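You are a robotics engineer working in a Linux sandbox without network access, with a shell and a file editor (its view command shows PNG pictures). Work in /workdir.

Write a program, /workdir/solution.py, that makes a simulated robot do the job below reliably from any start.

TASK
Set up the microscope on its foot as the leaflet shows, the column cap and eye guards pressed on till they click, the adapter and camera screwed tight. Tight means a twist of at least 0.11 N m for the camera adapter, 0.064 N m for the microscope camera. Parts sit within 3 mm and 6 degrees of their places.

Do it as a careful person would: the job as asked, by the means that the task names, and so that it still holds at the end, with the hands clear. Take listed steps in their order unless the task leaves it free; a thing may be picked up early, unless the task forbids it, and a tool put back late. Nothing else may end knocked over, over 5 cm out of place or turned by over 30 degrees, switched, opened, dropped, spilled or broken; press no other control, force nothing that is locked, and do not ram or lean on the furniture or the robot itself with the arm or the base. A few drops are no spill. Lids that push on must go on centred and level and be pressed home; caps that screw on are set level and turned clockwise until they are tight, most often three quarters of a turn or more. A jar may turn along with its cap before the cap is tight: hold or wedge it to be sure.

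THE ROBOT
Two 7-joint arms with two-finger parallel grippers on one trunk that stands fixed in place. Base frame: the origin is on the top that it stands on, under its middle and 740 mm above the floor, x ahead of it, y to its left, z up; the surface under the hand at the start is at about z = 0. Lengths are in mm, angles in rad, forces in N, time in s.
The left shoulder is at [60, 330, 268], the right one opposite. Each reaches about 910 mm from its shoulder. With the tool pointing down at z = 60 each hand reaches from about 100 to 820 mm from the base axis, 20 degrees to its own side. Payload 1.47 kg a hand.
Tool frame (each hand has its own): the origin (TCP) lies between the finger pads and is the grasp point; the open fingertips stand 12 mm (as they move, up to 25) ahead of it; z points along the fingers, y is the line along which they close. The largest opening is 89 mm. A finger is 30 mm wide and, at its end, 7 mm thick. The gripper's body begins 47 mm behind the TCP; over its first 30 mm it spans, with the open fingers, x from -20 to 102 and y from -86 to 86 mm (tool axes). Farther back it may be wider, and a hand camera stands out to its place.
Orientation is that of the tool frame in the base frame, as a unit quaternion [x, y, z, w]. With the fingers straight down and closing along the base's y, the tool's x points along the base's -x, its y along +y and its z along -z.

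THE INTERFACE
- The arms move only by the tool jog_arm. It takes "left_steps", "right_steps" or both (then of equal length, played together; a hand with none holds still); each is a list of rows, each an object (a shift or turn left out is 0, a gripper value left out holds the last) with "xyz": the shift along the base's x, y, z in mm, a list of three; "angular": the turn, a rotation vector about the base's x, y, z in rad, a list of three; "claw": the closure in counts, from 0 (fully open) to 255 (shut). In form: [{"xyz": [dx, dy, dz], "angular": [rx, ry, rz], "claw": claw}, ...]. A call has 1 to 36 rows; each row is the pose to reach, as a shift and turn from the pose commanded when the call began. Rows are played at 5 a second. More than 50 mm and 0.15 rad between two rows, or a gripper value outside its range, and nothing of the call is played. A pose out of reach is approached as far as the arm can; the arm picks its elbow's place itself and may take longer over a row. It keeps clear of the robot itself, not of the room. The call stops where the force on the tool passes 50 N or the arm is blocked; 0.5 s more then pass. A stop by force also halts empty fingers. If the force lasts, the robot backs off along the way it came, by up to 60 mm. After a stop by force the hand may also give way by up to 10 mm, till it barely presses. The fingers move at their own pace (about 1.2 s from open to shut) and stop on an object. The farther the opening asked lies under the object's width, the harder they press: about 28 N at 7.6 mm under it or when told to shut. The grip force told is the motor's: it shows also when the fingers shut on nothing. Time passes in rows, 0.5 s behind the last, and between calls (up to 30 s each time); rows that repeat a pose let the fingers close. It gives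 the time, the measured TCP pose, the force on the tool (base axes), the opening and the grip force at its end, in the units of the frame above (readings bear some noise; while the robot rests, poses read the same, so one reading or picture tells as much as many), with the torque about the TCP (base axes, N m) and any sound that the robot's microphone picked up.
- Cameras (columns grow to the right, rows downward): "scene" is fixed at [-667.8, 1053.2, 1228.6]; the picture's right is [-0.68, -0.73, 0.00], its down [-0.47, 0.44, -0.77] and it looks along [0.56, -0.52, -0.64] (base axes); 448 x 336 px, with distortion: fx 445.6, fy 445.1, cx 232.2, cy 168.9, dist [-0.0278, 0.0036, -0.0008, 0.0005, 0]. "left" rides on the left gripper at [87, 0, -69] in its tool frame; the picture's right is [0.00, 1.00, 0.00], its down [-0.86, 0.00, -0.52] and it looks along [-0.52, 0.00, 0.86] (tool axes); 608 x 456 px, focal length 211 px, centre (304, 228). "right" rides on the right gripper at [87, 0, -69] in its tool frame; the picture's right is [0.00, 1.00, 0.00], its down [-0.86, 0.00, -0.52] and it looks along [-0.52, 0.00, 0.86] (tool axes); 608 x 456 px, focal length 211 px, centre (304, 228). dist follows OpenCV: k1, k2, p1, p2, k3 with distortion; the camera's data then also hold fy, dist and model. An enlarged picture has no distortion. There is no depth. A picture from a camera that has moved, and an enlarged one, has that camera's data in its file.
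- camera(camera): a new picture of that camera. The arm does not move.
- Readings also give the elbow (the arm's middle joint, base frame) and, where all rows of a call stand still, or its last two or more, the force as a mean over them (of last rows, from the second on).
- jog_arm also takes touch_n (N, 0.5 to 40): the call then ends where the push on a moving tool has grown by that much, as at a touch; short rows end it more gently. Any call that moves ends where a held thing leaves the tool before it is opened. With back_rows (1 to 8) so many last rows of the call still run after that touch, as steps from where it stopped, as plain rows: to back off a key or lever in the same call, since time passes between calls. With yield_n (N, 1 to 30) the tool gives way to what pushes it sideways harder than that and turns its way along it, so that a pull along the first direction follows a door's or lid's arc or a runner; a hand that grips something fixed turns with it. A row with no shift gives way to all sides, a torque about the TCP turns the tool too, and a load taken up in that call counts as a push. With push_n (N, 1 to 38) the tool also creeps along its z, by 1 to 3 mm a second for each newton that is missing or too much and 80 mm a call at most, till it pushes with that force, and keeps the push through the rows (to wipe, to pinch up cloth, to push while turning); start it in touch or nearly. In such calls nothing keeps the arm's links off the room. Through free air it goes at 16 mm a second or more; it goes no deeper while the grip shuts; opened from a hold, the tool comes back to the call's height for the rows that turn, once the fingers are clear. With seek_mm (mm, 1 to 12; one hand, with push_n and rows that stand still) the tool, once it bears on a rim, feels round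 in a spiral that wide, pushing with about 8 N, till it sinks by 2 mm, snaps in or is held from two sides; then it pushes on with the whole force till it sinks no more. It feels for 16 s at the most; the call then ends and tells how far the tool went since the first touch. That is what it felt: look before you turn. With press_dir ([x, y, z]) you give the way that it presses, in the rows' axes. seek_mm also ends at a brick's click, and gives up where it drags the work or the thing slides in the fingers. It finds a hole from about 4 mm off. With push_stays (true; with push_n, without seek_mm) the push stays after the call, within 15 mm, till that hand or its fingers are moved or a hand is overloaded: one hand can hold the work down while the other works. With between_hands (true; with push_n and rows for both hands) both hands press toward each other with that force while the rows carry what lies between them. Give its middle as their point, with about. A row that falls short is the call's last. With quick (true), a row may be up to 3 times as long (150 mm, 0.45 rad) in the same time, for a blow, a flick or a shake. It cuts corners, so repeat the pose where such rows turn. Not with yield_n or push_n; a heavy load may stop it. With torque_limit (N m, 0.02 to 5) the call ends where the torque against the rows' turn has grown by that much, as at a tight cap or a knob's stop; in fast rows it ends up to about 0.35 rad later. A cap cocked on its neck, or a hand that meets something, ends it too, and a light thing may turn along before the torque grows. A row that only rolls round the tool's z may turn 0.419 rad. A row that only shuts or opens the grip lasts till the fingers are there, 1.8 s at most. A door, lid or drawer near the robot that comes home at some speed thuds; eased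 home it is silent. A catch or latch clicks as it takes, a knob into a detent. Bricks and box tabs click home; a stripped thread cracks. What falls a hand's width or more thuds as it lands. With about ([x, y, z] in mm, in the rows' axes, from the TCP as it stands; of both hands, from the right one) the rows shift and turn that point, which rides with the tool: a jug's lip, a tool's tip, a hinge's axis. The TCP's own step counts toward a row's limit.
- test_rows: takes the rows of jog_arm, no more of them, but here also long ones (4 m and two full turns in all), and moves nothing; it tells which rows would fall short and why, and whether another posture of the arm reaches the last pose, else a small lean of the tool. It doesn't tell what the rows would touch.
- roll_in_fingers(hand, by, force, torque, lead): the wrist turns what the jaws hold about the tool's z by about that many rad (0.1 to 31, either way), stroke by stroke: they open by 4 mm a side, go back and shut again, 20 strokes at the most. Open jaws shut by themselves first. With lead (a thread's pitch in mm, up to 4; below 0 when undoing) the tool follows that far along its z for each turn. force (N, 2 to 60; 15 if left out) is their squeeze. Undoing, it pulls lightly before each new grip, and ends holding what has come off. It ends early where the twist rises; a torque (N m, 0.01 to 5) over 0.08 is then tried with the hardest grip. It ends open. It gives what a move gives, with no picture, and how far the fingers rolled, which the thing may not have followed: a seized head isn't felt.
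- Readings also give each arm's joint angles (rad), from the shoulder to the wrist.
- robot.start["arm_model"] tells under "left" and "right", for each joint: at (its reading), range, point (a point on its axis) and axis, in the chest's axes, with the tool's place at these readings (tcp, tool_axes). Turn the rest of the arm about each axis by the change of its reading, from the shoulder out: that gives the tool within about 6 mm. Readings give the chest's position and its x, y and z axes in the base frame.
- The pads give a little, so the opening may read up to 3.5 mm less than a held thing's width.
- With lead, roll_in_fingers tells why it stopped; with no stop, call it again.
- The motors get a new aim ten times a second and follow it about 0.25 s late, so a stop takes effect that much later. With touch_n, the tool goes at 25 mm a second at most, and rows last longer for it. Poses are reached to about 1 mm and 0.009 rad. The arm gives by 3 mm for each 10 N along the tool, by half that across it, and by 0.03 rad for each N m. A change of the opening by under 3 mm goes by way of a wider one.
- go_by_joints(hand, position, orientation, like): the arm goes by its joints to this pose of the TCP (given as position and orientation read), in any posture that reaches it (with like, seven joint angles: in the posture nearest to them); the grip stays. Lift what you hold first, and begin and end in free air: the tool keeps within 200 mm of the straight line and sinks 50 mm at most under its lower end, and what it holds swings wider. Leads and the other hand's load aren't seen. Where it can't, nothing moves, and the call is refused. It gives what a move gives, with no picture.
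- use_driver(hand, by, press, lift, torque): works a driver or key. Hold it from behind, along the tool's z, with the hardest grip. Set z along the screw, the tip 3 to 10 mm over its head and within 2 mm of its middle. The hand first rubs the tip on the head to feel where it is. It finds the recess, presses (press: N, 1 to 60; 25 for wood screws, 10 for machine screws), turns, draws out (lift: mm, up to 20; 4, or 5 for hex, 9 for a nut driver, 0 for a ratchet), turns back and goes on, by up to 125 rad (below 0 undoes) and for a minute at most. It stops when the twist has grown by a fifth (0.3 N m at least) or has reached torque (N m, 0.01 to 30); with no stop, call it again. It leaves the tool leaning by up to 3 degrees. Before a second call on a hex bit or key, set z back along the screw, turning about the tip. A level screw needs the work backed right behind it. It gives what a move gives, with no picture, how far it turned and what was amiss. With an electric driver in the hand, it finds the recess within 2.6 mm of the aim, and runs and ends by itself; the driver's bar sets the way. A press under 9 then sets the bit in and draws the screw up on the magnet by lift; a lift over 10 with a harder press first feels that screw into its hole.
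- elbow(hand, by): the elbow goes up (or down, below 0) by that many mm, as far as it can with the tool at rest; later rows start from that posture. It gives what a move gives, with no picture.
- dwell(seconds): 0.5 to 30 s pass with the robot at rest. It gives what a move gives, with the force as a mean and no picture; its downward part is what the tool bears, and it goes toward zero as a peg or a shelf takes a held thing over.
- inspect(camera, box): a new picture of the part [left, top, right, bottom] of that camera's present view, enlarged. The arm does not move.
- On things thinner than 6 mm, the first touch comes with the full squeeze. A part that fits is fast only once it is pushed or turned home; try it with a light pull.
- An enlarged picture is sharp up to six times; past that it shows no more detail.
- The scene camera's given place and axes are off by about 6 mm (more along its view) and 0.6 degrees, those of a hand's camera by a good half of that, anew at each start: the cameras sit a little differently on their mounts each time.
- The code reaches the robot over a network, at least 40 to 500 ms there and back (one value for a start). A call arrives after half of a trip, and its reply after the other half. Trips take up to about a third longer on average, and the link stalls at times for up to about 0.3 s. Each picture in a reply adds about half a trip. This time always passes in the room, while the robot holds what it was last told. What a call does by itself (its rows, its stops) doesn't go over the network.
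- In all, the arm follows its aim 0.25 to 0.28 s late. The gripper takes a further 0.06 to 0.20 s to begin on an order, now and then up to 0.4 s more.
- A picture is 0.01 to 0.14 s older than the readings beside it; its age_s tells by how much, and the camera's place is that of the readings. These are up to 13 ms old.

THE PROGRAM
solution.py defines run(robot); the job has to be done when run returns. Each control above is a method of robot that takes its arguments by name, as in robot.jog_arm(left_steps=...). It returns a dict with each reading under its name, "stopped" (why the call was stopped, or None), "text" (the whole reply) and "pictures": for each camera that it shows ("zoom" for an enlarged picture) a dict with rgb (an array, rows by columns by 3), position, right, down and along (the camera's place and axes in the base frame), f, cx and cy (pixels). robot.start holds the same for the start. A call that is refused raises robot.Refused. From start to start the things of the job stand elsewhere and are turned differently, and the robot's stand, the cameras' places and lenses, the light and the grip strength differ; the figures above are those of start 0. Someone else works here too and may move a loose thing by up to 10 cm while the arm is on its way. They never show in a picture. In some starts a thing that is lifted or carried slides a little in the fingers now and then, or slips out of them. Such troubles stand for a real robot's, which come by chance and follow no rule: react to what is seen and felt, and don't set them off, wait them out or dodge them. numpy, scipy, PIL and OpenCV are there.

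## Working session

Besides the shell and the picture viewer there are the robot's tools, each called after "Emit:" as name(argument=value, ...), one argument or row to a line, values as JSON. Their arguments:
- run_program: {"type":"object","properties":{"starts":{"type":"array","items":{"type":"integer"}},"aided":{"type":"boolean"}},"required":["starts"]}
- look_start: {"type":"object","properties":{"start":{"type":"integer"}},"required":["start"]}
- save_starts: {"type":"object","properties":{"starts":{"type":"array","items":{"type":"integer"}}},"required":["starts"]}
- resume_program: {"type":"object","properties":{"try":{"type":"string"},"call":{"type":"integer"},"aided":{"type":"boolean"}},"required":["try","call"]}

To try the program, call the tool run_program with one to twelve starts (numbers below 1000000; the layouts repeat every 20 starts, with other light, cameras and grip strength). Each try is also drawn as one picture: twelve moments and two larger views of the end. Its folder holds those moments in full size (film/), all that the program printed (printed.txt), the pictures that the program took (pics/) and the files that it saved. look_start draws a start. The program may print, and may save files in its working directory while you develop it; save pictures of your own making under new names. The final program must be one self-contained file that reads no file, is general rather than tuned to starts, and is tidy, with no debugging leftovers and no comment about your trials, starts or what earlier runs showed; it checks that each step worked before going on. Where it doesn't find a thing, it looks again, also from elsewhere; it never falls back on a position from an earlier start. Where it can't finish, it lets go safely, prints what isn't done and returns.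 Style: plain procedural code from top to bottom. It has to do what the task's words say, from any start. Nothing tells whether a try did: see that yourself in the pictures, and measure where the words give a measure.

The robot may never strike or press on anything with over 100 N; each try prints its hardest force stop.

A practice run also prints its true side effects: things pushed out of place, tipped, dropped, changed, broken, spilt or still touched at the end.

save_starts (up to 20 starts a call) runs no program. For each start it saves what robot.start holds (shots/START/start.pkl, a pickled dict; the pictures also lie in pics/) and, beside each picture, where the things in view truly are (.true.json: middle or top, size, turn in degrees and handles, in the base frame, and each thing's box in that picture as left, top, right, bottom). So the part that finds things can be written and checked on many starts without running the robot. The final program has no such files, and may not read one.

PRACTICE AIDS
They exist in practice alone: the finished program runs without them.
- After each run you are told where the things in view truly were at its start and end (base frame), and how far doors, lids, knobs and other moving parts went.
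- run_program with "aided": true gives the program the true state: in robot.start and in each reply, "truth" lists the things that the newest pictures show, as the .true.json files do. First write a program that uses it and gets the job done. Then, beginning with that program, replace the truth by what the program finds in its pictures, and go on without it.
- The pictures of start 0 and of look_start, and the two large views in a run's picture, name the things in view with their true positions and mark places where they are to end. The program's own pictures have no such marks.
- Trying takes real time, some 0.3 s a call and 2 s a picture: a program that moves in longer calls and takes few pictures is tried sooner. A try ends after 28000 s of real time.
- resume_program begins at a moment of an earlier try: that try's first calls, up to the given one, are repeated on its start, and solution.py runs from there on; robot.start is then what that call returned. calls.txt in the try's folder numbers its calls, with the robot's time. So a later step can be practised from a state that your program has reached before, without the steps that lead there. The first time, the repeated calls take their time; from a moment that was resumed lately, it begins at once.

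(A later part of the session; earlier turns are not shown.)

```bash
cd /workdir && cat src/40_arms.py src/50_room.py src/60_plan.py
```

```text
# ------------------------------------------------------------------ arms

SIDE = {'left': 1, 'right': -1}
readings = {}       # the newest value of each reading


def measured(hand):
    T = np.eye(4)
    T[:3, :3] = Rotation.from_quat(readings[hand + '_orientation']).as_matrix()
    T[:3, 3] = readings[hand + '_position']
    return T


def other_hand(hand):
    return HANDS[1 - HANDS.index(hand)]


def shoulder(hand):
    return np.add(readings['arm_model'][hand]['point'][0], readings['chest position'])


def hanging(x, y, z, yaw):
    """The tool pointing down, with its camera looking toward yaw."""
    return frame(x, y, z, yaw, 180)


def posture(hand, T):
    """For a pose or a stack of poses: the joint angles with the elbow up (not a number if out of reach),
    and points along the underside of the forearm."""
    x, z = T[..., :3, 0], T[..., :3, 2]
    flange = T[..., :3, 3] - 247 * z - shoulder(hand)
    upper, lower, up = 293 + 52.5j, 342.5 - 77.5j, np.array([0, 0, 1.])
    forearm = unit(flange * [1, 1, 0])
    for _ in range(6):
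        offset = unit(forearm - z * (forearm * z).sum(-1)[..., None])
        wrist = flange - 76 * offset
        outward = unit(wrist * [1, 1, 0])
        target = wrist[..., 2] + 1j * norm(wrist[..., :2])
        cosine = (abs(target) ** 2 - abs(upper) ** 2 - abs(lower) ** 2) / (2 * abs(upper * lower))
        elbow = np.arccos(np.clip(cosine, -1, 1)) + np.angle(upper / lower)
        lean = np.angle(target / (upper + lower * np.exp(1j * elbow)))
        forearm = outward * np.sin(lean + elbow)[..., None] + up * np.cos(lean + elbow)[..., None]
    hinge, level = np.cross(offset, z), np.cross(up, outward)

    def angle(a, b, axis):
        return SIDE[hand] * np.arctan2((np.cross(a, b) * axis).sum(-1), (a * b).sum(-1))

    joints = [angle([1, 0, 0], outward, -up), lean, 0 * lean, elbow, angle(level, hinge, -forearm),
              np.arccos((forearm * z).sum(-1)), angle(offset, x, -z)]
    underside = [shoulder(hand) + wrist - back * forearm + aside * level - [0, 0, 55 - abs(aside) / 2]
                 for back in range(-30, 240, 30) for aside in (-50, -25, 0, 25, 50)]
    return np.where(abs(cosine)[..., None] < 1, np.stack(joints, -1), np.nan), np.stack(underside, -2)


def strain(hand, T):
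    """How awkward a pose is for an arm: near 0 when easy, infinite when out of reach."""
    joints = posture(hand, T)[0]
    slack = np.minimum(joints - [-2.2, -1.9, -3, 0.55, -2.7, 0.1, -2.9], [2.2, 1.95, 3, 3.26, 2.7, 3, 2.9] - joints)
    return np.where((slack > 0).all(-1), (np.maximum(0, 1 - slack / 0.6) ** 2).sum(-1), np.inf)


def line(A, B, pace=40.):
    """Poses from A (left out) to B, one a row."""
    distance, angle = apart(A, B)
    count = int(max(distance / pace, angle / 7)) + 1
    step = np.append(inv(A)[:3] @ B[:, 3], turn_of(inv(A) @ B))
    return [A @ nudge(step * (k + 1) / count) for k in range(count)]


def arc(hand, A, B):
    """Poses from A to B round the shoulder, turning the way that the last joint allows."""
    centre = shoulder(hand)
    (ax, ay, az), (bx, by, bz) = A[:3, 3] - centre, B[:3, 3] - centre
    start, swing = np.arctan2(ay, ax), np.arctan2(by, bx) - np.arctan2(ay, ax)
    roll = np.nan_to_num(posture(hand, B)[0][6] - readings[hand + '_joint angles'][6])
    yaw = np.degrees(swing + SIDE[hand] * roll)
    rest = turn_of(inv(A) @ frame(yaw=-yaw) @ B)
    ra, rb = np.hypot(ax, ay), np.hypot(bx, by)
    length = norm([swing * max(ra, rb), rb - ra, bz - az])
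    count = int(max(length / 40, (abs(yaw) + np.degrees(norm(rest))) / 7)) + 1
    poses = []
    for s in np.linspace(0, 1, count + 1)[1:]:
        T = frame(yaw=yaw * s) @ A @ nudge(np.append([0, 0, 0], rest * s))
        radius, bearing = ra + (rb - ra) * s, start + swing * s
        T[:3, 3] = centre + [radius * np.cos(bearing), radius * np.sin(bearing), az + (bz - az) * s]
        poses.append(T)
    return poses


def play(robot, hand, poses, gap=None, **options):
    """Plays poses as rows, with the fingers gap apart. True if the hand got to the last one without a stop."""
    for first in range(0, len(poses), 20):
        start, chunk = measured(hand), poses[first:first + 20]
        claw = {} if gap is None else {'claw': int(np.clip(round(255 * (1 - gap / 89)), 0, 255))}
        rows = [{'xyz': (T - start)[:3, 3].tolist(), 'angular': turn_of(T @ inv(start)).tolist(), **claw} for T in chunk]
        readings.update(robot.jog_arm(**{hand + '_steps': rows}, **options))
        distance, angle = apart(chunk[-1], measured(hand))
        if readings['stopped'] or distance > 8 or angle > 3:
            return False
    return True


def settle(robot, hand, goal, within=0.8):
    """Corrects a hand's pose till it reads within so many mm of a nearby goal."""
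    for _ in range(3):
        distance, angle = apart(measured(hand), goal)
        if distance < within and angle < within:
            break
        play(robot, hand, line(measured(hand), goal))

# ------------------------------------------------------------------ what is where

COUNTS = {'lamp': 2, 'eyepiece': 2, 'guard': 2}
GRID = np.stack(np.meshgrid(np.arange(-250, 900, 10.), np.arange(-1000, 1000, 10.), indexing='ij'), -1)
things = []         # each part found: its kind, its pose and whether it is fitted
room = {}           # the table's extent, and the heights of whatever else stands on it


def find_table(views):
    """Measures how far the bare table reaches; the wall rises at its far edge."""
    xs, ys = np.arange(-200, 900, 5), np.arange(-1000, 1000, 5)
    bare = coverage(views, ['table'], np.stack(np.meshgrid(xs, ys, [0]), -1)[:, :, 0]) > 0.6
    bare = cv2.morphologyEx(np.uint8(bare), cv2.MORPH_OPEN, np.ones((5, 5)))
    xs, ys = xs[bare.sum(0) > 25], ys[bare.sum(1) > 15]
    room['table'] = np.array([xs.min(), xs.max(), ys.min(), ys.max()])


def centre_of(thing):
    return carry(thing['pose'], middle(thing['kind']))


def skin(shape):
    """Sparse points along the edges of a shape."""
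    return np.concatenate([solid['points'][::7] for solid in shape])


def overlaps(thing, other):
    points = carry(thing['pose'], np.vstack([skin(SHAPES[thing['kind']]), middle(thing['kind'])]))
    return distance_to(SHAPES[other['kind']], carry(inv(other['pose']), points)).min() < -4


def wanted(kind):
    return COUNTS.get(kind, 1) - sum(thing['kind'] == kind for thing in things)


def take_stock(views, kinds, region):
    """Adds the parts of these kinds that the views show; where two claim one spot, the better fit wins."""
    claims = []
    for kind in kinds:
        rest = frame(z=12 if kind == 'board' else 0)
        for score, pose in spot(views, kind, rest, region):
            if score > 0.58:
                pose, support = fit_resting(views, kind, pose, 4)
                claims.append((score + support / 2, support, {'kind': kind, 'pose': pose, 'fitted': False}))
    for merit, support, thing in sorted(claims, key=lambda claim: -claim[0]):
        if support > 0.36 and wanted(thing['kind']) and not any(overlaps(thing, other) for other in things):
            things.append(thing)
            thing['merit'] = merit, support


def map_clutter(views):
    """Heights of all that is not a known part: space where no view sees the table behind it."""
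    levels = np.arange(10, 300, 14.)
    space = np.stack(np.broadcast_arrays(GRID[..., :1], GRID[..., 1:], levels), -1).reshape(-1, len(levels), 3)
    free, foreign = 0, 0
    for view in views:
        fits, eye, ahead = colours(view), camera_pose(view)[:3, 3], rays(view)
        x, y, _ = np.moveaxis(eye + (ahead - eye) * eye[2] / np.maximum(eye[2] - ahead[..., 2:], 1e-3), 2, 0)
        strange = fits['open'] * (1 - fits['table']) * (x > room['table'][0]) * (y > room['table'][2])
        for thing in things:
            for solid in SHAPES[thing['kind']]:
                pixels, depth = project(view, carry(thing['pose'], solid['hull']))
                if depth.min() > 20:
                    cv2.fillConvexPoly(strange, cv2.convexHull(np.int32(pixels)), 0)
        pixels, _ = project(view, space)
        free = free + (sample(cv2.erode(fits['table'] * fits['open'], np.ones((3, 3))), pixels) > 0.5)
        foreign = foreign + (sample(cv2.erode(strange, np.ones((5, 5))), pixels) > 0.7)
    solid = np.logical_and.accumulate(free == 0, 1) & (foreign >= 2)
    room['clutter'] = (solid * (levels + 7)).max(1).reshape(GRID.shape[:2])


def cell_of(points):
    cells = np.clip(np.round((points[..., :2] - GRID[0, 0]) / 10), 0, np.array(GRID.shape[:2]) - 1).astype(int)
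    return cells[..., 0], cells[..., 1]


def skyline(obstacles):
    """Heights of the given things and the arms' bases, widened by a margin."""
    heights = np.zeros(GRID.shape[:2], np.float32)
    hulls = [carry(thing['pose'], solid['hull']) for thing in obstacles for solid in SHAPES[thing['kind']]]
    for hull in sorted(hulls + [solid['hull'] for solid in arm_bases()], key=lambda hull: hull[:, 2].max()):
        cv2.fillConvexPoly(heights, cv2.convexHull(np.int32(np.column_stack(cell_of(hull)[::-1]))), hull[:, 2].max())
    return cv2.dilate(heights, np.ones((3, 3)))


@functools.cache
def robot_beside(hand):
    """What a hand has to keep clear of on the robot; the parked left arm's shoulder juts out toward the work."""
    return arm_bases() + [disc('white', 200 if hand == 'left' else 310, 190, 560, at=frame(*shoulder(other_hand(hand))[:2]))]


def clearance(shape, pose, way, obstacles):
    """The least distance from a shape to the given things and the wall, while it shifts by way."""
    shifts = np.linspace(0, 1, 4)[:, None, None] * way
    points = (carry(pose, skin(shape)) + shifts).reshape(-1, 3)
    least = room['table'][1] - points[:, 0].max()
    for thing in obstacles:
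        near = points[norm(points - centre_of(thing)) < radius(thing['kind']) + 25]
        if len(near):
            other = SHAPES[thing['kind']]
            least = min(least, distance_to(other, carry(inv(thing['pose']), near)).min(),
                        distance_to(shape, carry(inv(pose), carry(thing['pose'], skin(other)) - shifts)).min())
    return least


def clutter_cost(points):
    """Grows with how deep points lie in the clutter."""
    depth = room['clutter'][cell_of(points)] - points[..., 2]
    return float(np.sqrt(np.clip(depth, 0, 60).mean(-1)).max())


# ------------------------------------------------------------------ choosing grips and ways

# Where a part can be gripped: the yaw of the line of closing, the width there, the point between
# the pads, and the lowest level on the part that the fingers may reach down to.
GRIPS = {'clamp': [(90, 54, (0, 0, 8), 4.5)],
         'board': [(90, 30, (0, 0, 1.5), -0.7)],
         'lamp': [(90, 31.4, (2, 0, 17), 9)],
         'column': [(90, 26, (0, 0, 166), 145), (0, 36, (0, 0, 166), 145)],
         'sleeve': [(0, 46.8, (0, 0, 30), 25), (90, 36.8, (0, 0, 30), 25)],
         'bracket': [(0, 75.4, (0, -47, 26), 10)],
         'cap': [(0, 30, (0, 0, 8), 3)],
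         'zoom': [(0, 54, (0, 0, 72), 58), (90, 56, (0, 0, 74), 62)],
         'head': [(0, 54, (0, 19, 34), 20)],
         'eyepiece': [(0, 30, (0, 0, 33), 23)],
         'guard': [(0, 35, (0, 0, 8), 3)],
         'adapter': [(0, 32, (0, 0, 21), 12)],
         'camera': [(0, 46, (0, 0, 27), 16)]}
SPARE = 14          # how much wider than a part the fingers open


def grips_of(kind):
    """The ways to hold a part, the plainest first; each has the tool's pose in the part's frame."""
    grips = []
    for rank, (yaw, width, point, lowest) in enumerate(GRIPS[kind]):
        for flip, tilt in itertools.product((90, 270)[:1 + SYMMETRY[kind] % 2], (0, 15, -15, 30, -30, 45, -45)):
            lean = np.radians(abs(tilt))
            bite = (point[2] - lowest - 16 * np.sin(lean)) / np.cos(lean)
            if bite > -2:
                tool = frame(*point, yaw + flip, 180 + tilt) @ frame(z=min(bite, 20) - finger_tip(width))
                grips.append({'tool': tool, 'width': width, 'cost': rank * 0.2 + abs(tilt) / 10})
    return sorted(grips, key=lambda grip: grip['cost'])


def alike(kind, pose):
    """All poses in which a part looks as it does in this one."""
    return pose @ np.array([frame(yaw=yaw) for yaw in np.arange(0, 360, 360 / SYMMETRY[kind])])


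def best_stance(hand, tools, gap, back, obstacles, limit=np.inf):
    """Of a stack of poses that a hand comes in to from back (a shift): the least cost, and which pose has it."""
    shape, heights, best = gripper_shape(round(gap)), skyline(obstacles), (limit, None)
    costs = np.maximum(strain(hand, tools), strain(hand, shifted(tools, back)))
    for k in np.argsort(costs):
        if costs[k] >= best[0]:
            break
        points, forearm = carry(tools[k], skin(shape)), posture(hand, tools[k])[1]
        cost = costs[k] + clutter_cost(np.array([points, points + back / 2])) + clutter_cost(forearm)
        cost += max(0, (heights[cell_of(forearm)] - forearm[:, 2]).max() + 10) / 5
        if cost < best[0] and points[:, 2].min() > 1:
            least = clearance(shape, tools[k], back, obstacles)
            from_robot = distance_to(robot_beside(hand), np.vstack([points, points + back, points + 2 * back, forearm])).min()
            cost += 3 * max(0, 1 - least / 8) ** 2 + max(0, 1 - from_robot / 25) ** 2 * 4
            if cost < best[0] and least > 0.2:
                best = cost, k
    return best


def rise_for(thing):
    """The shift from a grip to where the fingers stand clear over the part."""
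    return np.array([0, 0, 45 if thing['kind'] == 'column' else 75.])


def plan_carry(thing, goal, depth, hands=HANDS):
    """The easiest hand and grip to take a part and bring it in along the goal's axis from depth away."""
    kind, others = thing['kind'], [other for other in things if other is not thing]
    starts, ends, best = alike(kind, thing['pose']), alike(kind, goal), {'cost': 12}
    for grip, hand in itertools.product(grips_of(kind), hands):
        gap, base = min(89, grip['width'] + SPARE), grip['cost'] + norm(centre_of(thing) - shoulder(hand)) / 5000
        giving, end = best_stance(hand, ends @ grip['tool'], gap, goal[:3, 2] * depth, others, best['cost'] - base)
        if end is not None:
            taking, start = best_stance(hand, starts @ grip['tool'], gap, rise_for(thing), others, best['cost'] - base - giving)
            if start is not None:
                best = dict(grip, cost=base + taking + giving, hand=hand, start=starts[start], end=ends[end])
    return best


def raised(hand, T, height):
    """A pose lifted to a height, and drawn toward the shoulder as far as the arm needs."""
    T = shifted(T, [0, 0, max(0, height - T[2, 3])])
    inward = unit((shoulder(hand) - T[:3, 3]) * [1, 1, 0])
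    for _ in range(8):
        if posture(hand, T)[0][3] > 0.75:
            break
        T = shifted(T, 20 * inward)
    return T


def route(hand, goal, load=None):
    """Poses that take a hand up, over all in the way and down to the goal; load is the part that it holds."""
    start = measured(hand)
    points = skin(gripper_shape(round(readings[hand + '_finger_gap'])))
    if load:
        points = np.vstack([points, carry(load['held'], skin(SHAPES[load['kind']]))])
    heights = skyline([thing for thing in things if thing is not load])
    lowest = max(start[2, 3], goal[2, 3])
    best = np.inf, None
    for height, (pull_a, pull_b) in itertools.product(np.arange(lowest, max(lowest + 1, 480), 35), ((0, 0), (1, 0), (0, 1))):
        cost = (height - lowest) / 300 + 0.3 * (pull_a + pull_b)
        if cost >= best[0]:
            continue
        up, over = raised(hand, start, height), raised(hand, goal, height)
        a, b = (shifted(T, [-pull * max(0, T[0, 3] - 350) / 2, 0, 0]) for T, pull in ((up, pull_a), (over, pull_b)))
        across = line(up, a) + arc(hand, a, b) + line(b, over)
        swept = np.hstack([[carry(T, points) for T in across], posture(hand, np.array(across))[1]])
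        overlap = heights[cell_of(swept)] + 20 - swept[..., 2]
        cost += max(0, overlap.max()) / 4 + max(0, swept[..., 0].max() - room['table'][1]) / 4
        cost += 2 * clutter_cost(swept - [0, 0, 20]) + 0.5 * np.mean([clutter_cost(one - [0, 0, 20]) for one in swept])
        if cost < best[0]:
            best = cost, line(start, up) + across + line(over, goal)
    return best[1]
```

```bash
cd /workdir && cat src/70_job.py dev/hook.py
```

```text
# ------------------------------------------------------------------ looking

def travel(robot, hand, goal, gap=None, load=None):
    """Takes a hand to a goal, the other hand being parked first. True if it got there."""
    other = HANDS[1 - HANDS.index(hand)]
    if apart(measured(other), parking(other))[0] > 20:
        play(robot, other, route(other, parking(other)))
    arrived = play(robot, hand, route(hand, goal, load), gap)
    note('travel', hand, goal, arrived, readings['stopped'], measured(hand)[:3, 3] - goal[:3, 3], np.array(readings[hand + '_joint angles']))
    return arrived


def parking(hand):
    return hanging(240, SIDE[hand] * 620, 340, -SIDE[hand] * 90)


def look(robot, hand, points=None):
    """A view from a hand's camera, enlarged to the given points."""
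    view = {'hand': hand, 'tool': measured(hand), 'f': robot.start['pictures'][hand]['f'], 'centre': np.array([303.5, 227.5])}
    size = np.array([304., 228.])
    centre, half = size, size
    if points is not None:
        pixels = np.clip(project(view, points)[0], 0, 2 * size)
        half = size * np.clip((np.ptp(pixels, axis=0) / 2 + 14) / size, 1 / 6, 1).max()
        centre = np.clip((pixels.min(0) + pixels.max(0)) / 2, half, 2 * size - half)
    picture = robot.inspect(camera=hand, box=np.append(centre - half, centre + half).tolist())['pictures']['zoom']
    return view_of(hand, picture, readings[hand + '_position'], readings[hand + '_finger_gap'])


def bounds(kind, pose):
    return carry(pose, corners(kind))


def neighbours(thing):
    return [(other['kind'], other['pose']) for other in things
            if other is not thing and norm(centre_of(other) - centre_of(thing)) < 260]


def survey(robot):
    """Pictures of the whole table from both hands."""
    views = []
    for hand in HANDS:
        high = shifted(measured(hand), [0, 0, max(0, 320 - measured(hand)[2, 3])])
        play(robot, hand, line(measured(hand), high) + arc(hand, high, parking(hand)), 89)
        views.append(look(robot, hand))
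    for hand in HANDS:
        side = SIDE[hand]
        for x, y, yaw in ((300, 243, -90), (490, 137, 90), (490, 487, 90)):
            goal = hanging(x, side * y, 320, side * yaw)
            play(robot, hand, arc(hand, measured(hand), goal) + [goal])
            views.append(look(robot, hand))
        if hand == HANDS[0]:
            play(robot, hand, arc(hand, measured(hand), parking(hand)))
    return views


def viewpoints(hand, point, height):
    """Poses from which a hand's camera looks at a point, with their costs, easiest first."""
    options = []
    for yaw, away in itertools.product(range(0, 360, 30), (0, 80, 160)):
        tool = hanging(point[0], point[1], height, yaw) @ frame(away - 20)
        cost = best_stance(hand, tool[None], 89, np.zeros(3), things)[0] + away / 200
        if cost < 4:
            options.append((cost, tool))
    return sorted(options, key=lambda option: option[0])


def calibrate(robot, foot):
    """Finds how the cameras sit on their mounts, from views of the foot from several sides."""
    views = []
    for hand in HANDS[::-1]:
        options, taken = viewpoints(hand, centre_of(foot), 215), []
        for _ in range(3 if options else 0):
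            tool = min(options, key=lambda option: option[0] + 2 * sum(1 + option[1][:3, 0] @ T[:3, 0] for T in taken))[1]
            taken.append(tool)
            if travel(robot, hand, tool):
                play(robot, hand, [tool])
                views.append(look(robot, hand, bounds('foot', foot['pose'])))
    foot['pose'] = max((foot['pose'] @ frame(yaw=yaw) for yaw in (0, 180)), key=lambda pose: fit_resting(views, 'foot', pose, 7)[1])
    foot['pose'], support = fit_resting(views, 'foot', foot['pose'], 7, calibrate=True)
    note('calibrated', foot['pose'], support, [inv(MOUNT) @ mounts[hand] for hand in HANDS])
    return support > 0.5


# ------------------------------------------------------------------ handling

def grip_to(robot, hand, gap):
    play(robot, hand, [measured(hand)], gap)


def holding(plan):
    return -4 < readings[plan['hand'] + '_finger_gap'] - plan['width'] < 2.5


def take(robot, thing, plan):
    """Looks at a part from just above it, grips it and lifts it. True if the hand holds it."""
    hand, kind, gap = plan['hand'], thing['kind'], min(89, plan['width'] + SPARE)
    above = shifted(plan['start'] @ plan['tool'], rise_for(thing))
    if not travel(robot, hand, above, gap):
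        return False
    settle(robot, hand, above, 3)
    view = look(robot, hand, bounds(kind, plan['start']))
    pose, support = fit_resting([view], kind, plan['start'], 6, neighbours(thing))
    note('seen', kind, pose, support, apart(pose, plan['start']))
    thing['pose'] = pose
    tool = pose @ plan['tool']
    above = shifted(tool, rise_for(thing))
    if not play(robot, hand, [above] + line(above, tool, 5), touch_n=6):
        note('touched', readings['stopped'], measured(hand)[:3, 3] - tool[:3, 3])
        play(robot, hand, line(measured(hand), above))
        return False
    settle(robot, hand, tool, 1.2)
    note('down', measured(hand)[:3, 3] - tool[:3, 3])
    grip_to(robot, hand, 0)
    note('gripped', readings[hand + '_finger_gap'], readings[hand + '_grasp_force'], np.array(readings[hand + '_ft_force']))
    thing['held'] = inv(plan['tool'])
    if not holding(plan):
        grip_to(robot, hand, gap)
        play(robot, hand, line(measured(hand), above))
        return False
    play(robot, hand, line(tool, shifted(tool, [0, 0, 30]), 12))
    return holding(plan)


def fit_held(view, thing):
    """Measures how a part lies between the fingers."""
    axes = view['tool'] @ frame(z=12)
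    pose, support = fit_edges([view], thing['kind'], view['tool'] @ thing['held'], axes, [4, 0.3, 4, 0.2, 5, 0.3], 4)
    note('held', inv(view['tool']) @ pose @ inv(thing['held']), support)
    thing['held'] = inv(view['tool']) @ pose
    return support


def fit_fitted(view, thing, others, spread):
    """Measures a part of the assembly, which may be a little off in any way."""
    axes = thing['pose'] @ frame(*middle(thing['kind']))
    return fit_edges([view], thing['kind'], thing['pose'], axes, spread, 3, others)


def put(robot, thing, plan, step, parent):
    """Brings a held part to its seat, presses it home and lets go."""
    hand, kind = plan['hand'], thing['kind']
    seat = inv(parent['pose']) @ plan['end']
    back = frame(z=step['depth'] + 12)
    travel(robot, hand, plan['end'] @ back @ plan['tool'], load=thing)
    if not holding(plan):
        note('LOST', readings[hand + '_finger_gap'])
        return False
    play(robot, hand, [measured(hand)])
    mouth = carry(plan['end'] @ back, corners(kind) * [1.3, 1.3, 0] - [0, 0, 20])
    view = look(robot, hand, np.vstack([bounds(kind, measured(hand) @ thing['held']), mouth]))
    fit_held(view, thing)
    thing['pose'] = view['tool'] @ thing['held']
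    pose, support = fit_fitted(view, parent, neighbours(parent), [1, 1, 0.3, 0.1, 0.1, 0.5])
    note('parent', parent['kind'], inv(parent['pose']) @ pose, support)
    end = parent['pose'] @ seat
    axis = end[:3, 2]
    home = end @ inv(thing['held'])

    def left_to_go(tag):
        off = carry(inv(end), (measured(hand) @ thing['held'])[:3, 3])
        note(tag, off, np.array(readings[hand + '_ft_force']) @ end[:3, :3], np.array(readings[hand + '_wrist_torque']) @ end[:3, :3],
             readings[hand + '_finger_gap'], said())
        return off[2]

    start = shifted(home, axis * (step['depth'] + 4))
    play(robot, hand, line(measured(hand), start, 6))
    settle(robot, hand, start)
    left_to_go('aligned')
    stop = shifted(home, axis * step.get('short', -2))
    entered = shifted(home, axis * max(step['depth'] - 5, step.get('short', -2)))
    play(robot, hand, line(start, entered, 1.5) + line(entered, stop, 5), touch_n=6)
    left_to_go('touch')
    if 'short' not in step:
        left = 99
        for _ in range(5):
            play(robot, hand, [measured(hand)] * 8, push_n=step['force'], press_dir=(-axis).tolist())
            before, left = left, left_to_go('push')
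            if left < 1 or before - left < 1:
                break
        if left > 2 and 'torque' not in step and kind != 'board':
            play(robot, hand, [measured(hand)] * 4, push_n=step['force'] + 8, press_dir=(-axis).tolist(), seek_mm=2)
            left_to_go('seek')
    if 'torque' in step:
        total = 0
        for _ in range(40):
            room_left = readings[hand + " joints allow a turn about the tool's z of"]
            if room_left[0] < 0.6:
                grip_to(robot, hand, plan['width'] + 22)
                play(robot, hand, line(measured(hand), measured(hand) @ frame(yaw=-90)))
                play(robot, hand, line(measured(hand), measured(hand) @ frame(yaw=-90)))
                grip_to(robot, hand, 0)
            before = measured(hand)
            rows = [before @ frame(yaw=np.degrees(a)) for a in np.linspace(0.05, 0.4, 8)]
            play(robot, hand, rows, push_n=4, torque_limit=step['torque'])
            total += turn_of(inv(before) @ measured(hand))[2]
            left_to_go('turn %.2f' % total)
            if readings['stopped']:
                play(robot, hand, [measured(hand)] * 3)
                left_to_go('rest')
                break
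    thing['pose'], thing['fitted'] = parent['pose'] @ step['seat'], True
    grip_to(robot, hand, min(89, plan['width'] + 10))
    left_to_go('open')
    play(robot, hand, line(measured(hand), shifted(measured(hand), axis * 60), 12) + [shifted(measured(hand), axis * 60)])
    view = look(robot, hand, bounds(kind, thing['pose']))
    pose, support = fit_fitted(view, thing, neighbours(thing), [1, 1, 2, 1, 1, 2])
    note('placed', kind, inv(thing['pose']) @ pose, support)
    return True


STEPS = [{'kind': 'clamp', 'on': 0, 'seat': frame(0, -15, 18), 'depth': 2, 'force': 10},
         {'kind': 'board', 'on': 1, 'seat': frame(z=12.5), 'depth': 2.5, 'force': 5},
         {'kind': 'lamp', 'on': 0, 'seat': frame(-64, -15, 18), 'depth': 13.3, 'force': 15},
         {'kind': 'lamp', 'on': 0, 'seat': frame(64, -15, 18, 180), 'depth': 13.3, 'force': 15},
         {'kind': 'column', 'on': 0, 'seat': frame(0, 80, 18), 'depth': 60, 'force': 15},
         {'kind': 'sleeve', 'on': 5, 'seat': frame(z=60), 'depth': 134, 'force': 10, 'short': 48},
         {'kind': 'bracket', 'on': 5, 'seat': frame(z=96), 'depth': 98, 'force': 15},
         {'kind': 'cap', 'on': 5, 'seat': frame(z=184), 'depth': 10, 'force': 25},
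         {'kind': 'zoom', 'on': 7, 'seat': frame(0, -95, -12.5), 'depth': 31, 'force': 12},
         {'kind': 'head', 'on': 9, 'seat': frame(z=83), 'depth': 13, 'force': 12},
         {'kind': 'eyepiece', 'on': 10, 'seat': TUBES[0] @ frame(z=-18.3), 'depth': 18.3, 'force': 12},
         {'kind': 'eyepiece', 'on': 10, 'seat': TUBES[1] @ frame(z=-18.3), 'depth': 18.3, 'force': 12},
         {'kind': 'guard', 'on': 11, 'seat': frame(z=43.9), 'depth': 5.5, 'force': 20},
         {'kind': 'guard', 'on': 12, 'seat': frame(z=43.9), 'depth': 5.5, 'force': 20},
         {'kind': 'adapter', 'on': 10, 'seat': frame(0, 22.4, 47.8), 'depth': 7.2, 'force': 5, 'torque': 0.15},
         {'kind': 'camera', 'on': 15, 'seat': frame(z=30), 'depth': 4.5, 'force': 5, 'torque': 0.09}]


def run(robot):
    readings.update(robot.start)
    for hand in HANDS:
        mounts[hand] = MOUNT
    views = survey(robot)
    for hand in HANDS:
        learn_table_tint(hand, [view for view in views if view['hand'] == hand])
    find_table(views)
    foot = {'kind': 'foot', 'pose': spot(views, 'foot', np.eye(4), room['table'])[0][1], 'fitted': True}
    foot['pose'], _ = fit_resting(views, 'foot', foot['pose'], 7, calibrate=True)
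    things.append(foot)
    map_clutter(views)
    calibrate(robot, foot)
    take_stock(views, list(GRIPS), room['table'])
    map_clutter(views)
    note(room['table'], [(thing['kind'], thing['pose'], thing.get('merit')) for thing in things])
    built = [foot]
    for step in STEPS:
        parent = built[step['on']]
        for attempt in range(3):
            loose = [thing for thing in things if thing['kind'] == step['kind'] and not thing['fitted']]
            short = step.get('short', 0)
            goal = parent['pose'] @ step['seat'] @ frame(z=short)
            plans = [(plan_carry(thing, goal, step['depth'] + 12 - short), thing) for thing in loose]
            plan, thing = min(plans, key=lambda entry: entry[0]['cost'], default=({'cost': np.inf}, None))
            note('PLAN', step['kind'], plan['cost'], plan.get('hand'), plan.get('tool'))
            if 'hand' not in plan:
                return
            plan['end'] = plan['end'] @ frame(z=-short)
            if take(robot, thing, plan):
                break
        else:
            return
        if not put(robot, thing, plan, step, parent):
            return
        built.append(thing)
    travel(robot, 'left', parking('left'))

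# ---- dev hook
import pickle as _pk, time as _tm, traceback as _tb, builtins as _bi
class _Rec:
    def __init__(s, robot):
        s._r = robot; s.start = robot.start; s.Refused = robot.Refused; s.n = 0
        s.f = open('calls.pkl', 'wb'); _pk.dump(('start', {}, s._pack(robot.start)), s.f)
    def _pack(s, r):
        r = dict(r)
        if r.get('pictures'):
            r['pictures'] = {k: {**p, 'rgb': cv2.imencode('.png', p['rgb'])[1]} for k, p in r['pictures'].items()}
        return r
    def __getattr__(s, name):
        def call(**k):
            s.n += 1
            try: r = getattr(s._r, name)(**k)
            except s.Refused as e:
                _pk.dump((name, k, ('refused', str(e))), s.f); s.f.flush(); note('REFUSED', name, e); raise
            _pk.dump((name, k, s._pack(r)), s.f); s.f.flush()
            return r
        return call
_log = []; _rec = []
def note(*a):
    def f(x):
        if isinstance(x, np.ndarray) and x.shape == (4, 4):
            return str(np.round(x[:3, 3], 1).tolist()) + str(np.round(Rotation.from_matrix(x[:3, :3]).as_euler('ZYX', degrees=True), 1).tolist())
        if isinstance(x, (np.ndarray, float, np.floating)): return str(np.round(np.asarray(x, float), 2).tolist())
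        if isinstance(x, (tuple, list)): return '(' + ' '.join(map(f, x)) + ')'
        return str(x)
    _log[0].write('%d t%.0f ' % (_rec[0].n if _rec else 0, readings.get('time', 0)) + ' '.join(map(f, a)) + '\n'); _log[0].flush()
def said():
    return ' | '.join(l for l in readings['text'].split('\n') if not l.startswith(('time', 'left', 'right', 'chest')))[:300]
_run = run
def run(robot):
    _log[:] = [open('log.txt', 'w')]; _rec[:] = [_Rec(robot)]; t = _tm.time(); c = _tm.process_time()
    try: _run(_rec[0])
    except Exception: note(_tb.format_exc()); print(_tb.format_exc()[-600:])
    note('END real %.0f cpu %.0f' % (_tm.time() - t, _tm.process_time() - c))
```

```bash
cd /workdir; cat runs/015_start18/log.txt | cut -c1-330 | tail -120
```

```text
280 t627 aligned [-0.27, 0.62, 9.6] [-0.11, 0.42, 0.07] [0.01, -0.01, -0.0] 34.1 
281 t629 touch [-0.17, 0.65, 4.7] [0.41, -0.23, 0.53] [0.0, 0.01, 0.01] 34.1 stopped in row 7 (right hand): the force on the tool changed by as much as was asked; the commanded pose now lies on the row's line, as far along as the tool got
282 t631 push [-2.16, 2.57, -1.7] [4.38, -1.31, 16.66] [-0.17, -0.13, 0.06] 33.5 
283 t634 open [-1.39, 2.4, -1.09] [-0.49, -0.88, -0.36] [0.03, 0.0, -0.0] 45.3 
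285 t636 placed guard [-0.8, -0.2, 0.6][0.6, 0.4, -0.1] 0.55
285 t636 PLAN guard 0.95 right [-0.0, -0.0, 27.1][-90.0, 0.0, 180.0]
288 t649 travel right [214.3, -478.8, 102.1][-86.8, 0.0, 180.0] True None [-0.27, -2.68, 0.9] [-0.92, -0.79, 0.19, 3.05, 0.17, 0.88, 0.62]
289 t649 seen guard [215.1, -479.4, 0.0][1.3, 0.0, 0.0] 0.97 (1.06 1.94)
291 t654 down [-0.34, 0.22, -0.0]
292 t656 gripped 34.8 28.1 [1.4, -0.2, -0.7]
295 t666 travel right [279.4, 41.1, 302.4][49.7, -23.9, 153.7] True None [-0.42, -1.33, -1.63] [-0.05, -0.86, 1.08, 2.31, 0.28, 0.95, 0.09]
297 t667 held [-0.2, 0.0, -0.1][0.0, -0.6, -0.0] 0.93
297 t667 parent eyepiece [-1.1, -1.1, 0.1][0.0, 0.0, 0.0] 0.92
300 t671 aligned [0.08, 0.3, 9.54] [0.27, 0.14, 0.45] [-0.02, -0.02, 0.01] 34.8 
301 t673 touch [0.05, -0.68, 3.43] [-0.81, -0.54, 0.31] [0.02, -0.01, -0.01] 34.8 stopped in row 8 (right hand): the force on the tool changed by as much as was asked; the commanded pose now lies on the row's line, as far along as the tool got
302 t675 push [2.94, -4.65, -3.65] [2.8, -2.65, 14.97] [0.08, -0.19, 0.0] 34.9 
303 t678 open [3.05, -4.47, -3.12] [-0.34, -0.49, 0.32] [-0.0, 0.01, -0.01] 45.0 
305 t680 placed guard [0.4, -0.4, -1.2][0.3, -0.0, 0.8] 0.44
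305 t680 PLAN adapter 3.28 right [-0.0, -11.6, 41.0][-90.0, 30.0, -180.0]
307 t688 travel right [183.3, -266.4, 116.0][27.1, 30.0, -180.0] True None [-0.99, 0.5, -0.84] [-0.01, -0.62, 0.52, 2.87, 0.23, 1.37, -0.24]
308 t688 seen adapter [173.1, -272.4, 0.0][116.0, -0.0, 0.0] 0.9 (0.72 1.11)
310 t694 down [0.21, -0.68, -0.45]
311 t695 gripped 31.4 27.7 [0.6, -0.8, 1.0]
314 t704 travel right [371.0, 8.6, 292.5][179.0, 30.0, -180.0] True None [1.73, 0.24, -0.95] [0.54, -0.3, 0.42, 2.27, -0.4, 0.88, -1.95]
316 t705 held [0.6, 0.1, -1.9][0.0, 0.4, -0.0] 0.88
316 t705 parent head [-0.4, -2.3, 0.5][-1.7, -0.0, 0.1] 0.94
319 t709 aligned [0.01, -0.32, 11.76] [0.09, 0.3, -1.0] [-0.01, 0.01, -0.03] 31.4 
320 t711 touch [-0.84, -0.56, 8.58] [0.21, -0.4, 0.8] [-0.05, -0.02, 0.03] 31.4 stopped in row 7 (right hand): the force on the tool changed by as much as was asked; the commanded pose now lies on the row's line, as far along as the tool got
321 t713 push [-0.96, -0.68, 8.5] [-0.01, 0.8, 4.0] [0.03, -0.04, 0.01] 31.4 
322 t716 push [-1.16, -0.59, 8.4] [0.88, 1.01, 4.1] [0.05, -0.06, -0.02] 31.4 
323 t718 turn 0.40 [-3.87, 0.4, 10.84] [4.81, -0.32, 7.6] [0.01, -0.25, -0.01] 31.4 
324 t721 turn 0.80 [-9.62, 0.15, 14.25] [0.39, 0.81, 3.1] [0.06, -0.02, -0.0] 31.4 
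325 t723 turn 1.20 [-11.03, 2.9, 17.14] [2.41, -0.66, 5.3] [0.06, -0.07, -0.01] 31.4 
326 t725 turn 1.60 [-12.04, 6.37, 19.77] [1.32, -1.38, 4.3] [0.04, -0.07, -0.02] 31.4 
327 t728 turn 2.00 [-11.44, 9.65, 21.84] [1.02, -1.18, 3.5] [0.01, -0.01, 0.04] 31.4 
328 t730 turn 2.40 [-8.36, 12.62, 22.69] [1.71, -0.27, 3.9] [0.07, -0.06, -0.03] 31.4 
329 t732 turn 2.80 [-4.84, 14.94, 23.6] [2.02, -1.17, 4.2] [0.03, -0.05, -0.01] 31.4 
330 t735 turn 3.20 [-0.91, 15.78, 23.34] [1.21, -0.48, 3.1] [0.07, -0.02, -0.03] 31.4 
331 t737 turn 3.60 [3.77, 16.44, 21.25] [1.98, 1.03, 2.6] [0.12, -0.07, -0.03] 31.4 
332 t739 turn 4.00 [8.0, 15.35, 19.38] [2.18, 0.94, 4.5] [0.11, -0.06, -0.03] 31.4 
333 t742 turn 4.40 [10.9, 13.49, 17.13] [2.75, 2.95, 4.8] [0.24, -0.17, -0.03] 31.2 
334 t744 turn 4.81 [11.98, 9.52, 16.53] [3.74, 3.86, 8.3] [0.26, -0.21, -0.06] 31.2 
335 t746 turn 5.20 [10.74, 3.78, 13.02] [2.18, 1.24, 3.2] [0.12, -0.09, -0.04] 31.2 
336 t748 turn 5.60 [8.55, 1.64, 10.23] [5.5, 0.29, 4.3] [0.06, -0.17, -0.04] 31.2 
341 t762 turn 6.01 [-3.99, 23.48, 7.73] [1.3, 0.22, 0.5] [0.03, -0.01, 0.01] 0.0 
342 t764 turn 6.41 [0.81, 25.02, 7.97] [1.12, -0.88, 4.6] [-0.03, -0.05, 0.02] 0.0 
343 t766 turn 6.80 [4.62, 23.66, 7.04] [0.89, 0.81, 3.0] [-0.01, -0.0, 0.01] 0.0 
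344 t769 turn 7.21 [8.13, 20.39, 4.18] [1.81, -0.77, 3.7] [-0.04, -0.01, 0.02] 0.0 
345 t771 turn 7.61 [9.8, 18.86, -0.51] [0.32, -1.2, 1.1] [-0.01, 0.01, 0.01] 0.0 
346 t773 turn 8.01 [9.14, 17.1, -3.42] [0.7, -0.09, 4.8] [0.0, -0.05, -0.01] 0.0 
347 t776 turn 8.41 [9.09, 15.61, -5.96] [3.45, 2.76, 6.4] [0.06, -0.09, 0.02] 0.0 
352 t789 turn 8.81 [-10.1, 29.34, 4.27] [-3.15, 3.14, 8.8] [0.1, 0.01, 0.07] 0.2 
353 t791 turn 9.21 [-6.4, 30.71, 6.48] [-3.37, 4.04, 8.3] [0.09, 0.05, 0.04] 0.2 
354 t793 turn 9.61 [-1.87, 30.71, 6.19] [-2.57, 4.15, 7.4] [0.04, 0.03, 0.01] 0.2 
355 t796 turn 10.01 [3.97, 29.86, 3.25] [-0.18, 4.6, 5.9] [0.09, 0.03, -0.03] 0.2 
356 t798 turn 10.41 [7.55, 27.48, -1.76] [0.04, 3.6, 4.4] [0.07, 0.01, -0.0] 0.2 
357 t801 turn 10.81 [9.25, 23.76, -4.84] [1.07, 1.82, 5.4] [0.0, -0.04, 0.07] 0.2 
358 t803 turn 11.21 [9.6, 19.69, -7.27] [2.46, 2.34, 5.3] [0.01, -0.08, 0.02] 0.2 
359 t805 turn 11.61 [9.01, 17.31, -9.5] [3.63, 3.96, 5.9] [0.1, -0.1, 0.03] 0.2 
364 t818 turn 12.01 [-11.23, 28.93, 4.61] [-3.35, 3.04, 8.5] [0.09, -0.04, 0.05] 0.0 
365 t821 turn 12.40 [-6.91, 30.77, 5.75] [-2.76, 3.35, 7.0] [0.07, 0.02, 0.03] 0.0 
366 t822 turn 12.59 [-5.34, 31.66, 5.35] [-0.92, 0.98, 0.4] [0.08, 0.0, -0.0] 0.0 stopped in row 6 (right hand): the held thing left the tool; the commanded pose is now the measured one
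367 t824 rest [-5.29, 31.46, 5.45] [-0.83, 1.99, 1.4] [0.05, 0.04, 0.01] 0.0 
368 t826 open [-6.21, 32.37, 7.28] [-1.87, 4.07, 2.8] [0.07, 0.02, 0.06] 42.3 
370 t828 placed adapter [0.0, -1.3, 0.1][-0.2, -0.3, -0.0] 0.11
370 t828 PLAN camera 0.61 right [-0.0, -0.0, 39.0][-90.0, 0.0, 180.0]
372 t835 travel right [304.3, -392.2, 114.0][-38.6, -0.0, -180.0] True None [-2.5, 1.66, -0.78] [-0.2, -0.63, -0.05, 2.95, -0.04, 0.83, 0.46]
374 t836 seen camera [305.1, -392.4, -0.0][51.8, 0.0, -0.0] 0.98 (0.87 0.38)
376 t841 down [0.17, 0.71, -0.78]
377 t843 gripped 45.8 26.7 [0.1, 0.9, 0.4]
380 t852 travel right [382.5, 8.4, 317.8][89.0, 0.0, -180.0] True None [2.35, 0.63, 0.52] [0.48, -0.04, 0.32, 1.83, 0.01, 1.35, -0.75]
382 t853 held [0.2, 0.1, -1.3][0.1, 1.3, -0.0] 0.97
382 t853 parent adapter [1.1, -0.2, 0.1][0.0, 0.0, 0.0] 0.44
384 t855 aligned [0.15, -0.28, 8.59] [0.32, -1.19, -0.3] [0.02, -0.01, -0.01] 45.8 
385 t857 touch [0.85, 0.35, -2.51] [-0.11, 0.6, -0.6] [0.06, -0.01, 0.01] 45.8 
386 t860 push [1.05, 0.15, -19.41] [-0.22, 1.3, -1.8] [-0.0, 0.04, -0.02] 45.8 
387 t862 turn 0.39 [0.5, -0.29, -27.8] [1.2, 0.22, 1.8] [-0.07, -0.06, 0.01] 45.8 
388 t864 turn 0.80 [0.26, 0.59, -27.8] [0.61, -0.69, 2.7] [-0.05, 0.07, 0.03] 45.8 
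389 t866 turn 1.20 [-0.08, 0.51, -27.8] [0.92, -0.98, 3.1] [-0.02, -0.0, -0.02] 45.8 
390 t869 turn 1.60 [-0.07, 1.13, -27.69] [0.02, -0.9, 3.0] [-0.03, -0.0, 0.04] 45.8 
391 t871 turn 1.99 [-0.14, 1.54, -27.68] [1.82, -1.07, 3.4] [-0.06, -0.01, 0.02] 45.8 
392 t873 turn 2.39 [0.3, 1.96, -27.68] [1.0, -0.08, 3.6] [-0.02, 0.03, -0.01] 45.8 
393 t876 turn 2.80 [1.26, 1.99, -27.67] [0.81, -0.29, 2.8] [-0.05, -0.0, 0.02] 45.8 
394 t878 turn 3.20 [1.19, 2.09, -27.66] [0.7, -0.19, 3.6] [-0.06, -0.01, 0.04] 45.8 
399 t891 turn 3.59 [0.09, -0.26, -28.8] [-1.09, -0.52, 3.0] [-0.01, 0.02, 0.02] 46.0 
400 t894 turn 3.99 [-0.02, -0.43, -28.7] [1.39, 0.82, 5.3] [0.0, -0.06, 0.02] 46.0 
401 t896 turn 4.39 [0.36, 0.3, -28.7] [0.61, -0.69, 4.2] [-0.08, -0.06, 0.05] 46.0 
402 t898 turn 4.79 [0.41, 0.43, -28.6] [0.81, -0.29, 5.2] [-0.08, -0.03, 0.01] 46.0 
403 t901 turn 5.19 [0.92, 0.32, -28.5] [1.3, 0.02, 5.2] [-0.05, -0.02, 0.01] 46.0 
404 t903 turn 5.59 [1.47, 0.43, -28.39] [1.23, -1.38, 5.0] [-0.07, 0.02, 0.02] 46.0 
405 t905 turn 5.99 [1.63, 0.48, -28.18] [1.53, -1.47, 2.9] [-0.07, -0.01, 0.01] 46.0 
406 t908 turn 6.39 [1.54, 0.58, -28.27] [0.32, -1.09, 3.8] [-0.03, -0.01, 0.05] 46.0 
411 t920 turn 6.79 [0.98, -0.13, -31.4] [-0.12, 1.0, 3.5] [0.03, 0.0, -0.02] 45.9 
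412 t923 turn 7.19 [0.94, 0.15, -31.31] [2.4, 0.04, 3.8] [-0.03, -0.04, 0.01] 45.9 
413 t925 turn 7.59 [0.8, 0.03, -31.41] [2.7, 0.15, 5.2] [-0.01, -0.06, 0.0] 45.9 
414 t927 turn 7.99 [0.92, 0.51, -31.3] [3.21, -0.34, 5.3] [-0.04, -0.03, 0.01] 45.9 
415 t930 turn 8.39 [1.14, 1.06, -31.19] [2.13, -1.86, 3.0] [-0.05, -0.03, 0.04] 45.9 
416 t932 turn 8.79 [1.25, 1.31, -31.08] [1.54, -2.07, 3.4] [-0.1, -0.02, 0.02] 45.9 
417 t934 turn 9.18 [1.84, 1.4, -30.96] [1.52, -0.87, 4.9] [-0.06, 0.02, 0.04] 45.9 
418 t936 turn 9.58 [2.13, 1.02, -30.95] [1.44, -1.98, 5.4] [-0.07, -0.01, -0.01] 45.9 
423 t949 turn 9.98 [-0.16, -1.19, -33.6] [0.52, -0.89, 3.0] [0.01, 0.06, 0.02] 45.7 
424 t951 turn 10.38 [-0.68, -1.06, -33.7] [1.21, -0.58, 4.6] [-0.02, 0.04, -0.01] 45.7 
425 t954 turn 10.78 [-0.56, -0.82, -33.6] [1.09, 0.42, 3.3] [0.0, -0.01, -0.01] 45.7 
426 t956 turn 11.18 [-0.17, -0.24, -33.5] [0.94, -2.28, 4.7] [-0.08, -0.01, 0.02] 45.7 
427 t958 turn 11.59 [-0.02, 0.38, -33.4] [1.82, -1.07, 3.4] [-0.07, -0.02, 0.06] 45.7 
428 t961 turn 11.98 [0.28, 0.73, -33.29] [1.21, -0.38, 4.2] [-0.04, -0.03, 0.0] 45.7 
429 t963 turn 12.39 [0.67, 0.81, -33.29] [1.18, 1.52, 4.5] [0.0, -0.03, 0.0] 45.7 
430 t965 turn 12.78 [1.43, 1.16, -33.08] [1.87, 1.83, 4.4] [0.04, 0.01, 0.07] 45.7 
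435 t979 turn 13.18 [0.06, -1.24, -34.99] [2.08, 1.14, 4.1] [0.05, -0.04, 0.03] 45.9 
436 t981 turn 13.58 [-0.05, -1.26, -34.8] [1.69, 0.83, 4.5] [-0.01, 0.02, 0.06] 45.9 
437 t983 turn 13.98 [-0.16, -0.94, -34.8] [1.19, 0.52, 3.7] [0.02, 0.01, 0.05] 45.9 
438 t986 turn 14.38 [-0.27, -0.77, -34.81] [2.49, 0.74, 3.4] [0.03, -0.04, 0.02] 45.9 
439 t988 turn 14.78 [-0.05, -0.22, -34.81] [1.37, 1.82, 4.2] [0.03, -0.02, 0.03] 45.9 
440 t990 turn 15.18 [0.11, -0.07, -34.8] [2.38, 1.24, 4.2] [0.03, -0.01, -0.02] 45.9 
441 t993 turn 15.58 [0.78, -0.24, -34.7] [1.19, 0.92, 4.5] [0.04, 0.01, 0.04] 45.9 
442 t995 turn 15.98 [1.19, -0.36, -34.69] [0.69, 0.91, 4.7] [0.01, 0.01, 0.01] 45.9 
443 t997 open [1.33, -0.22, -34.79] [0.1, 0.0, -0.0] [0.03, 0.0, -0.02] 56.6 
445 t999 placed camera [2.4, -0.3, 5.3][-4.6, 0.9, -1.4] 0.23
448 t1009 travel left [240.0, 620.0, 340.0][90.0, 0.0, -180.0] True None [-0.4, 0.6, 0.3] [-0.56, -0.5, -0.35, 2.16, -0.17, 1.46, 0.72]
448 t1009 END real 2356 cpu 128
```

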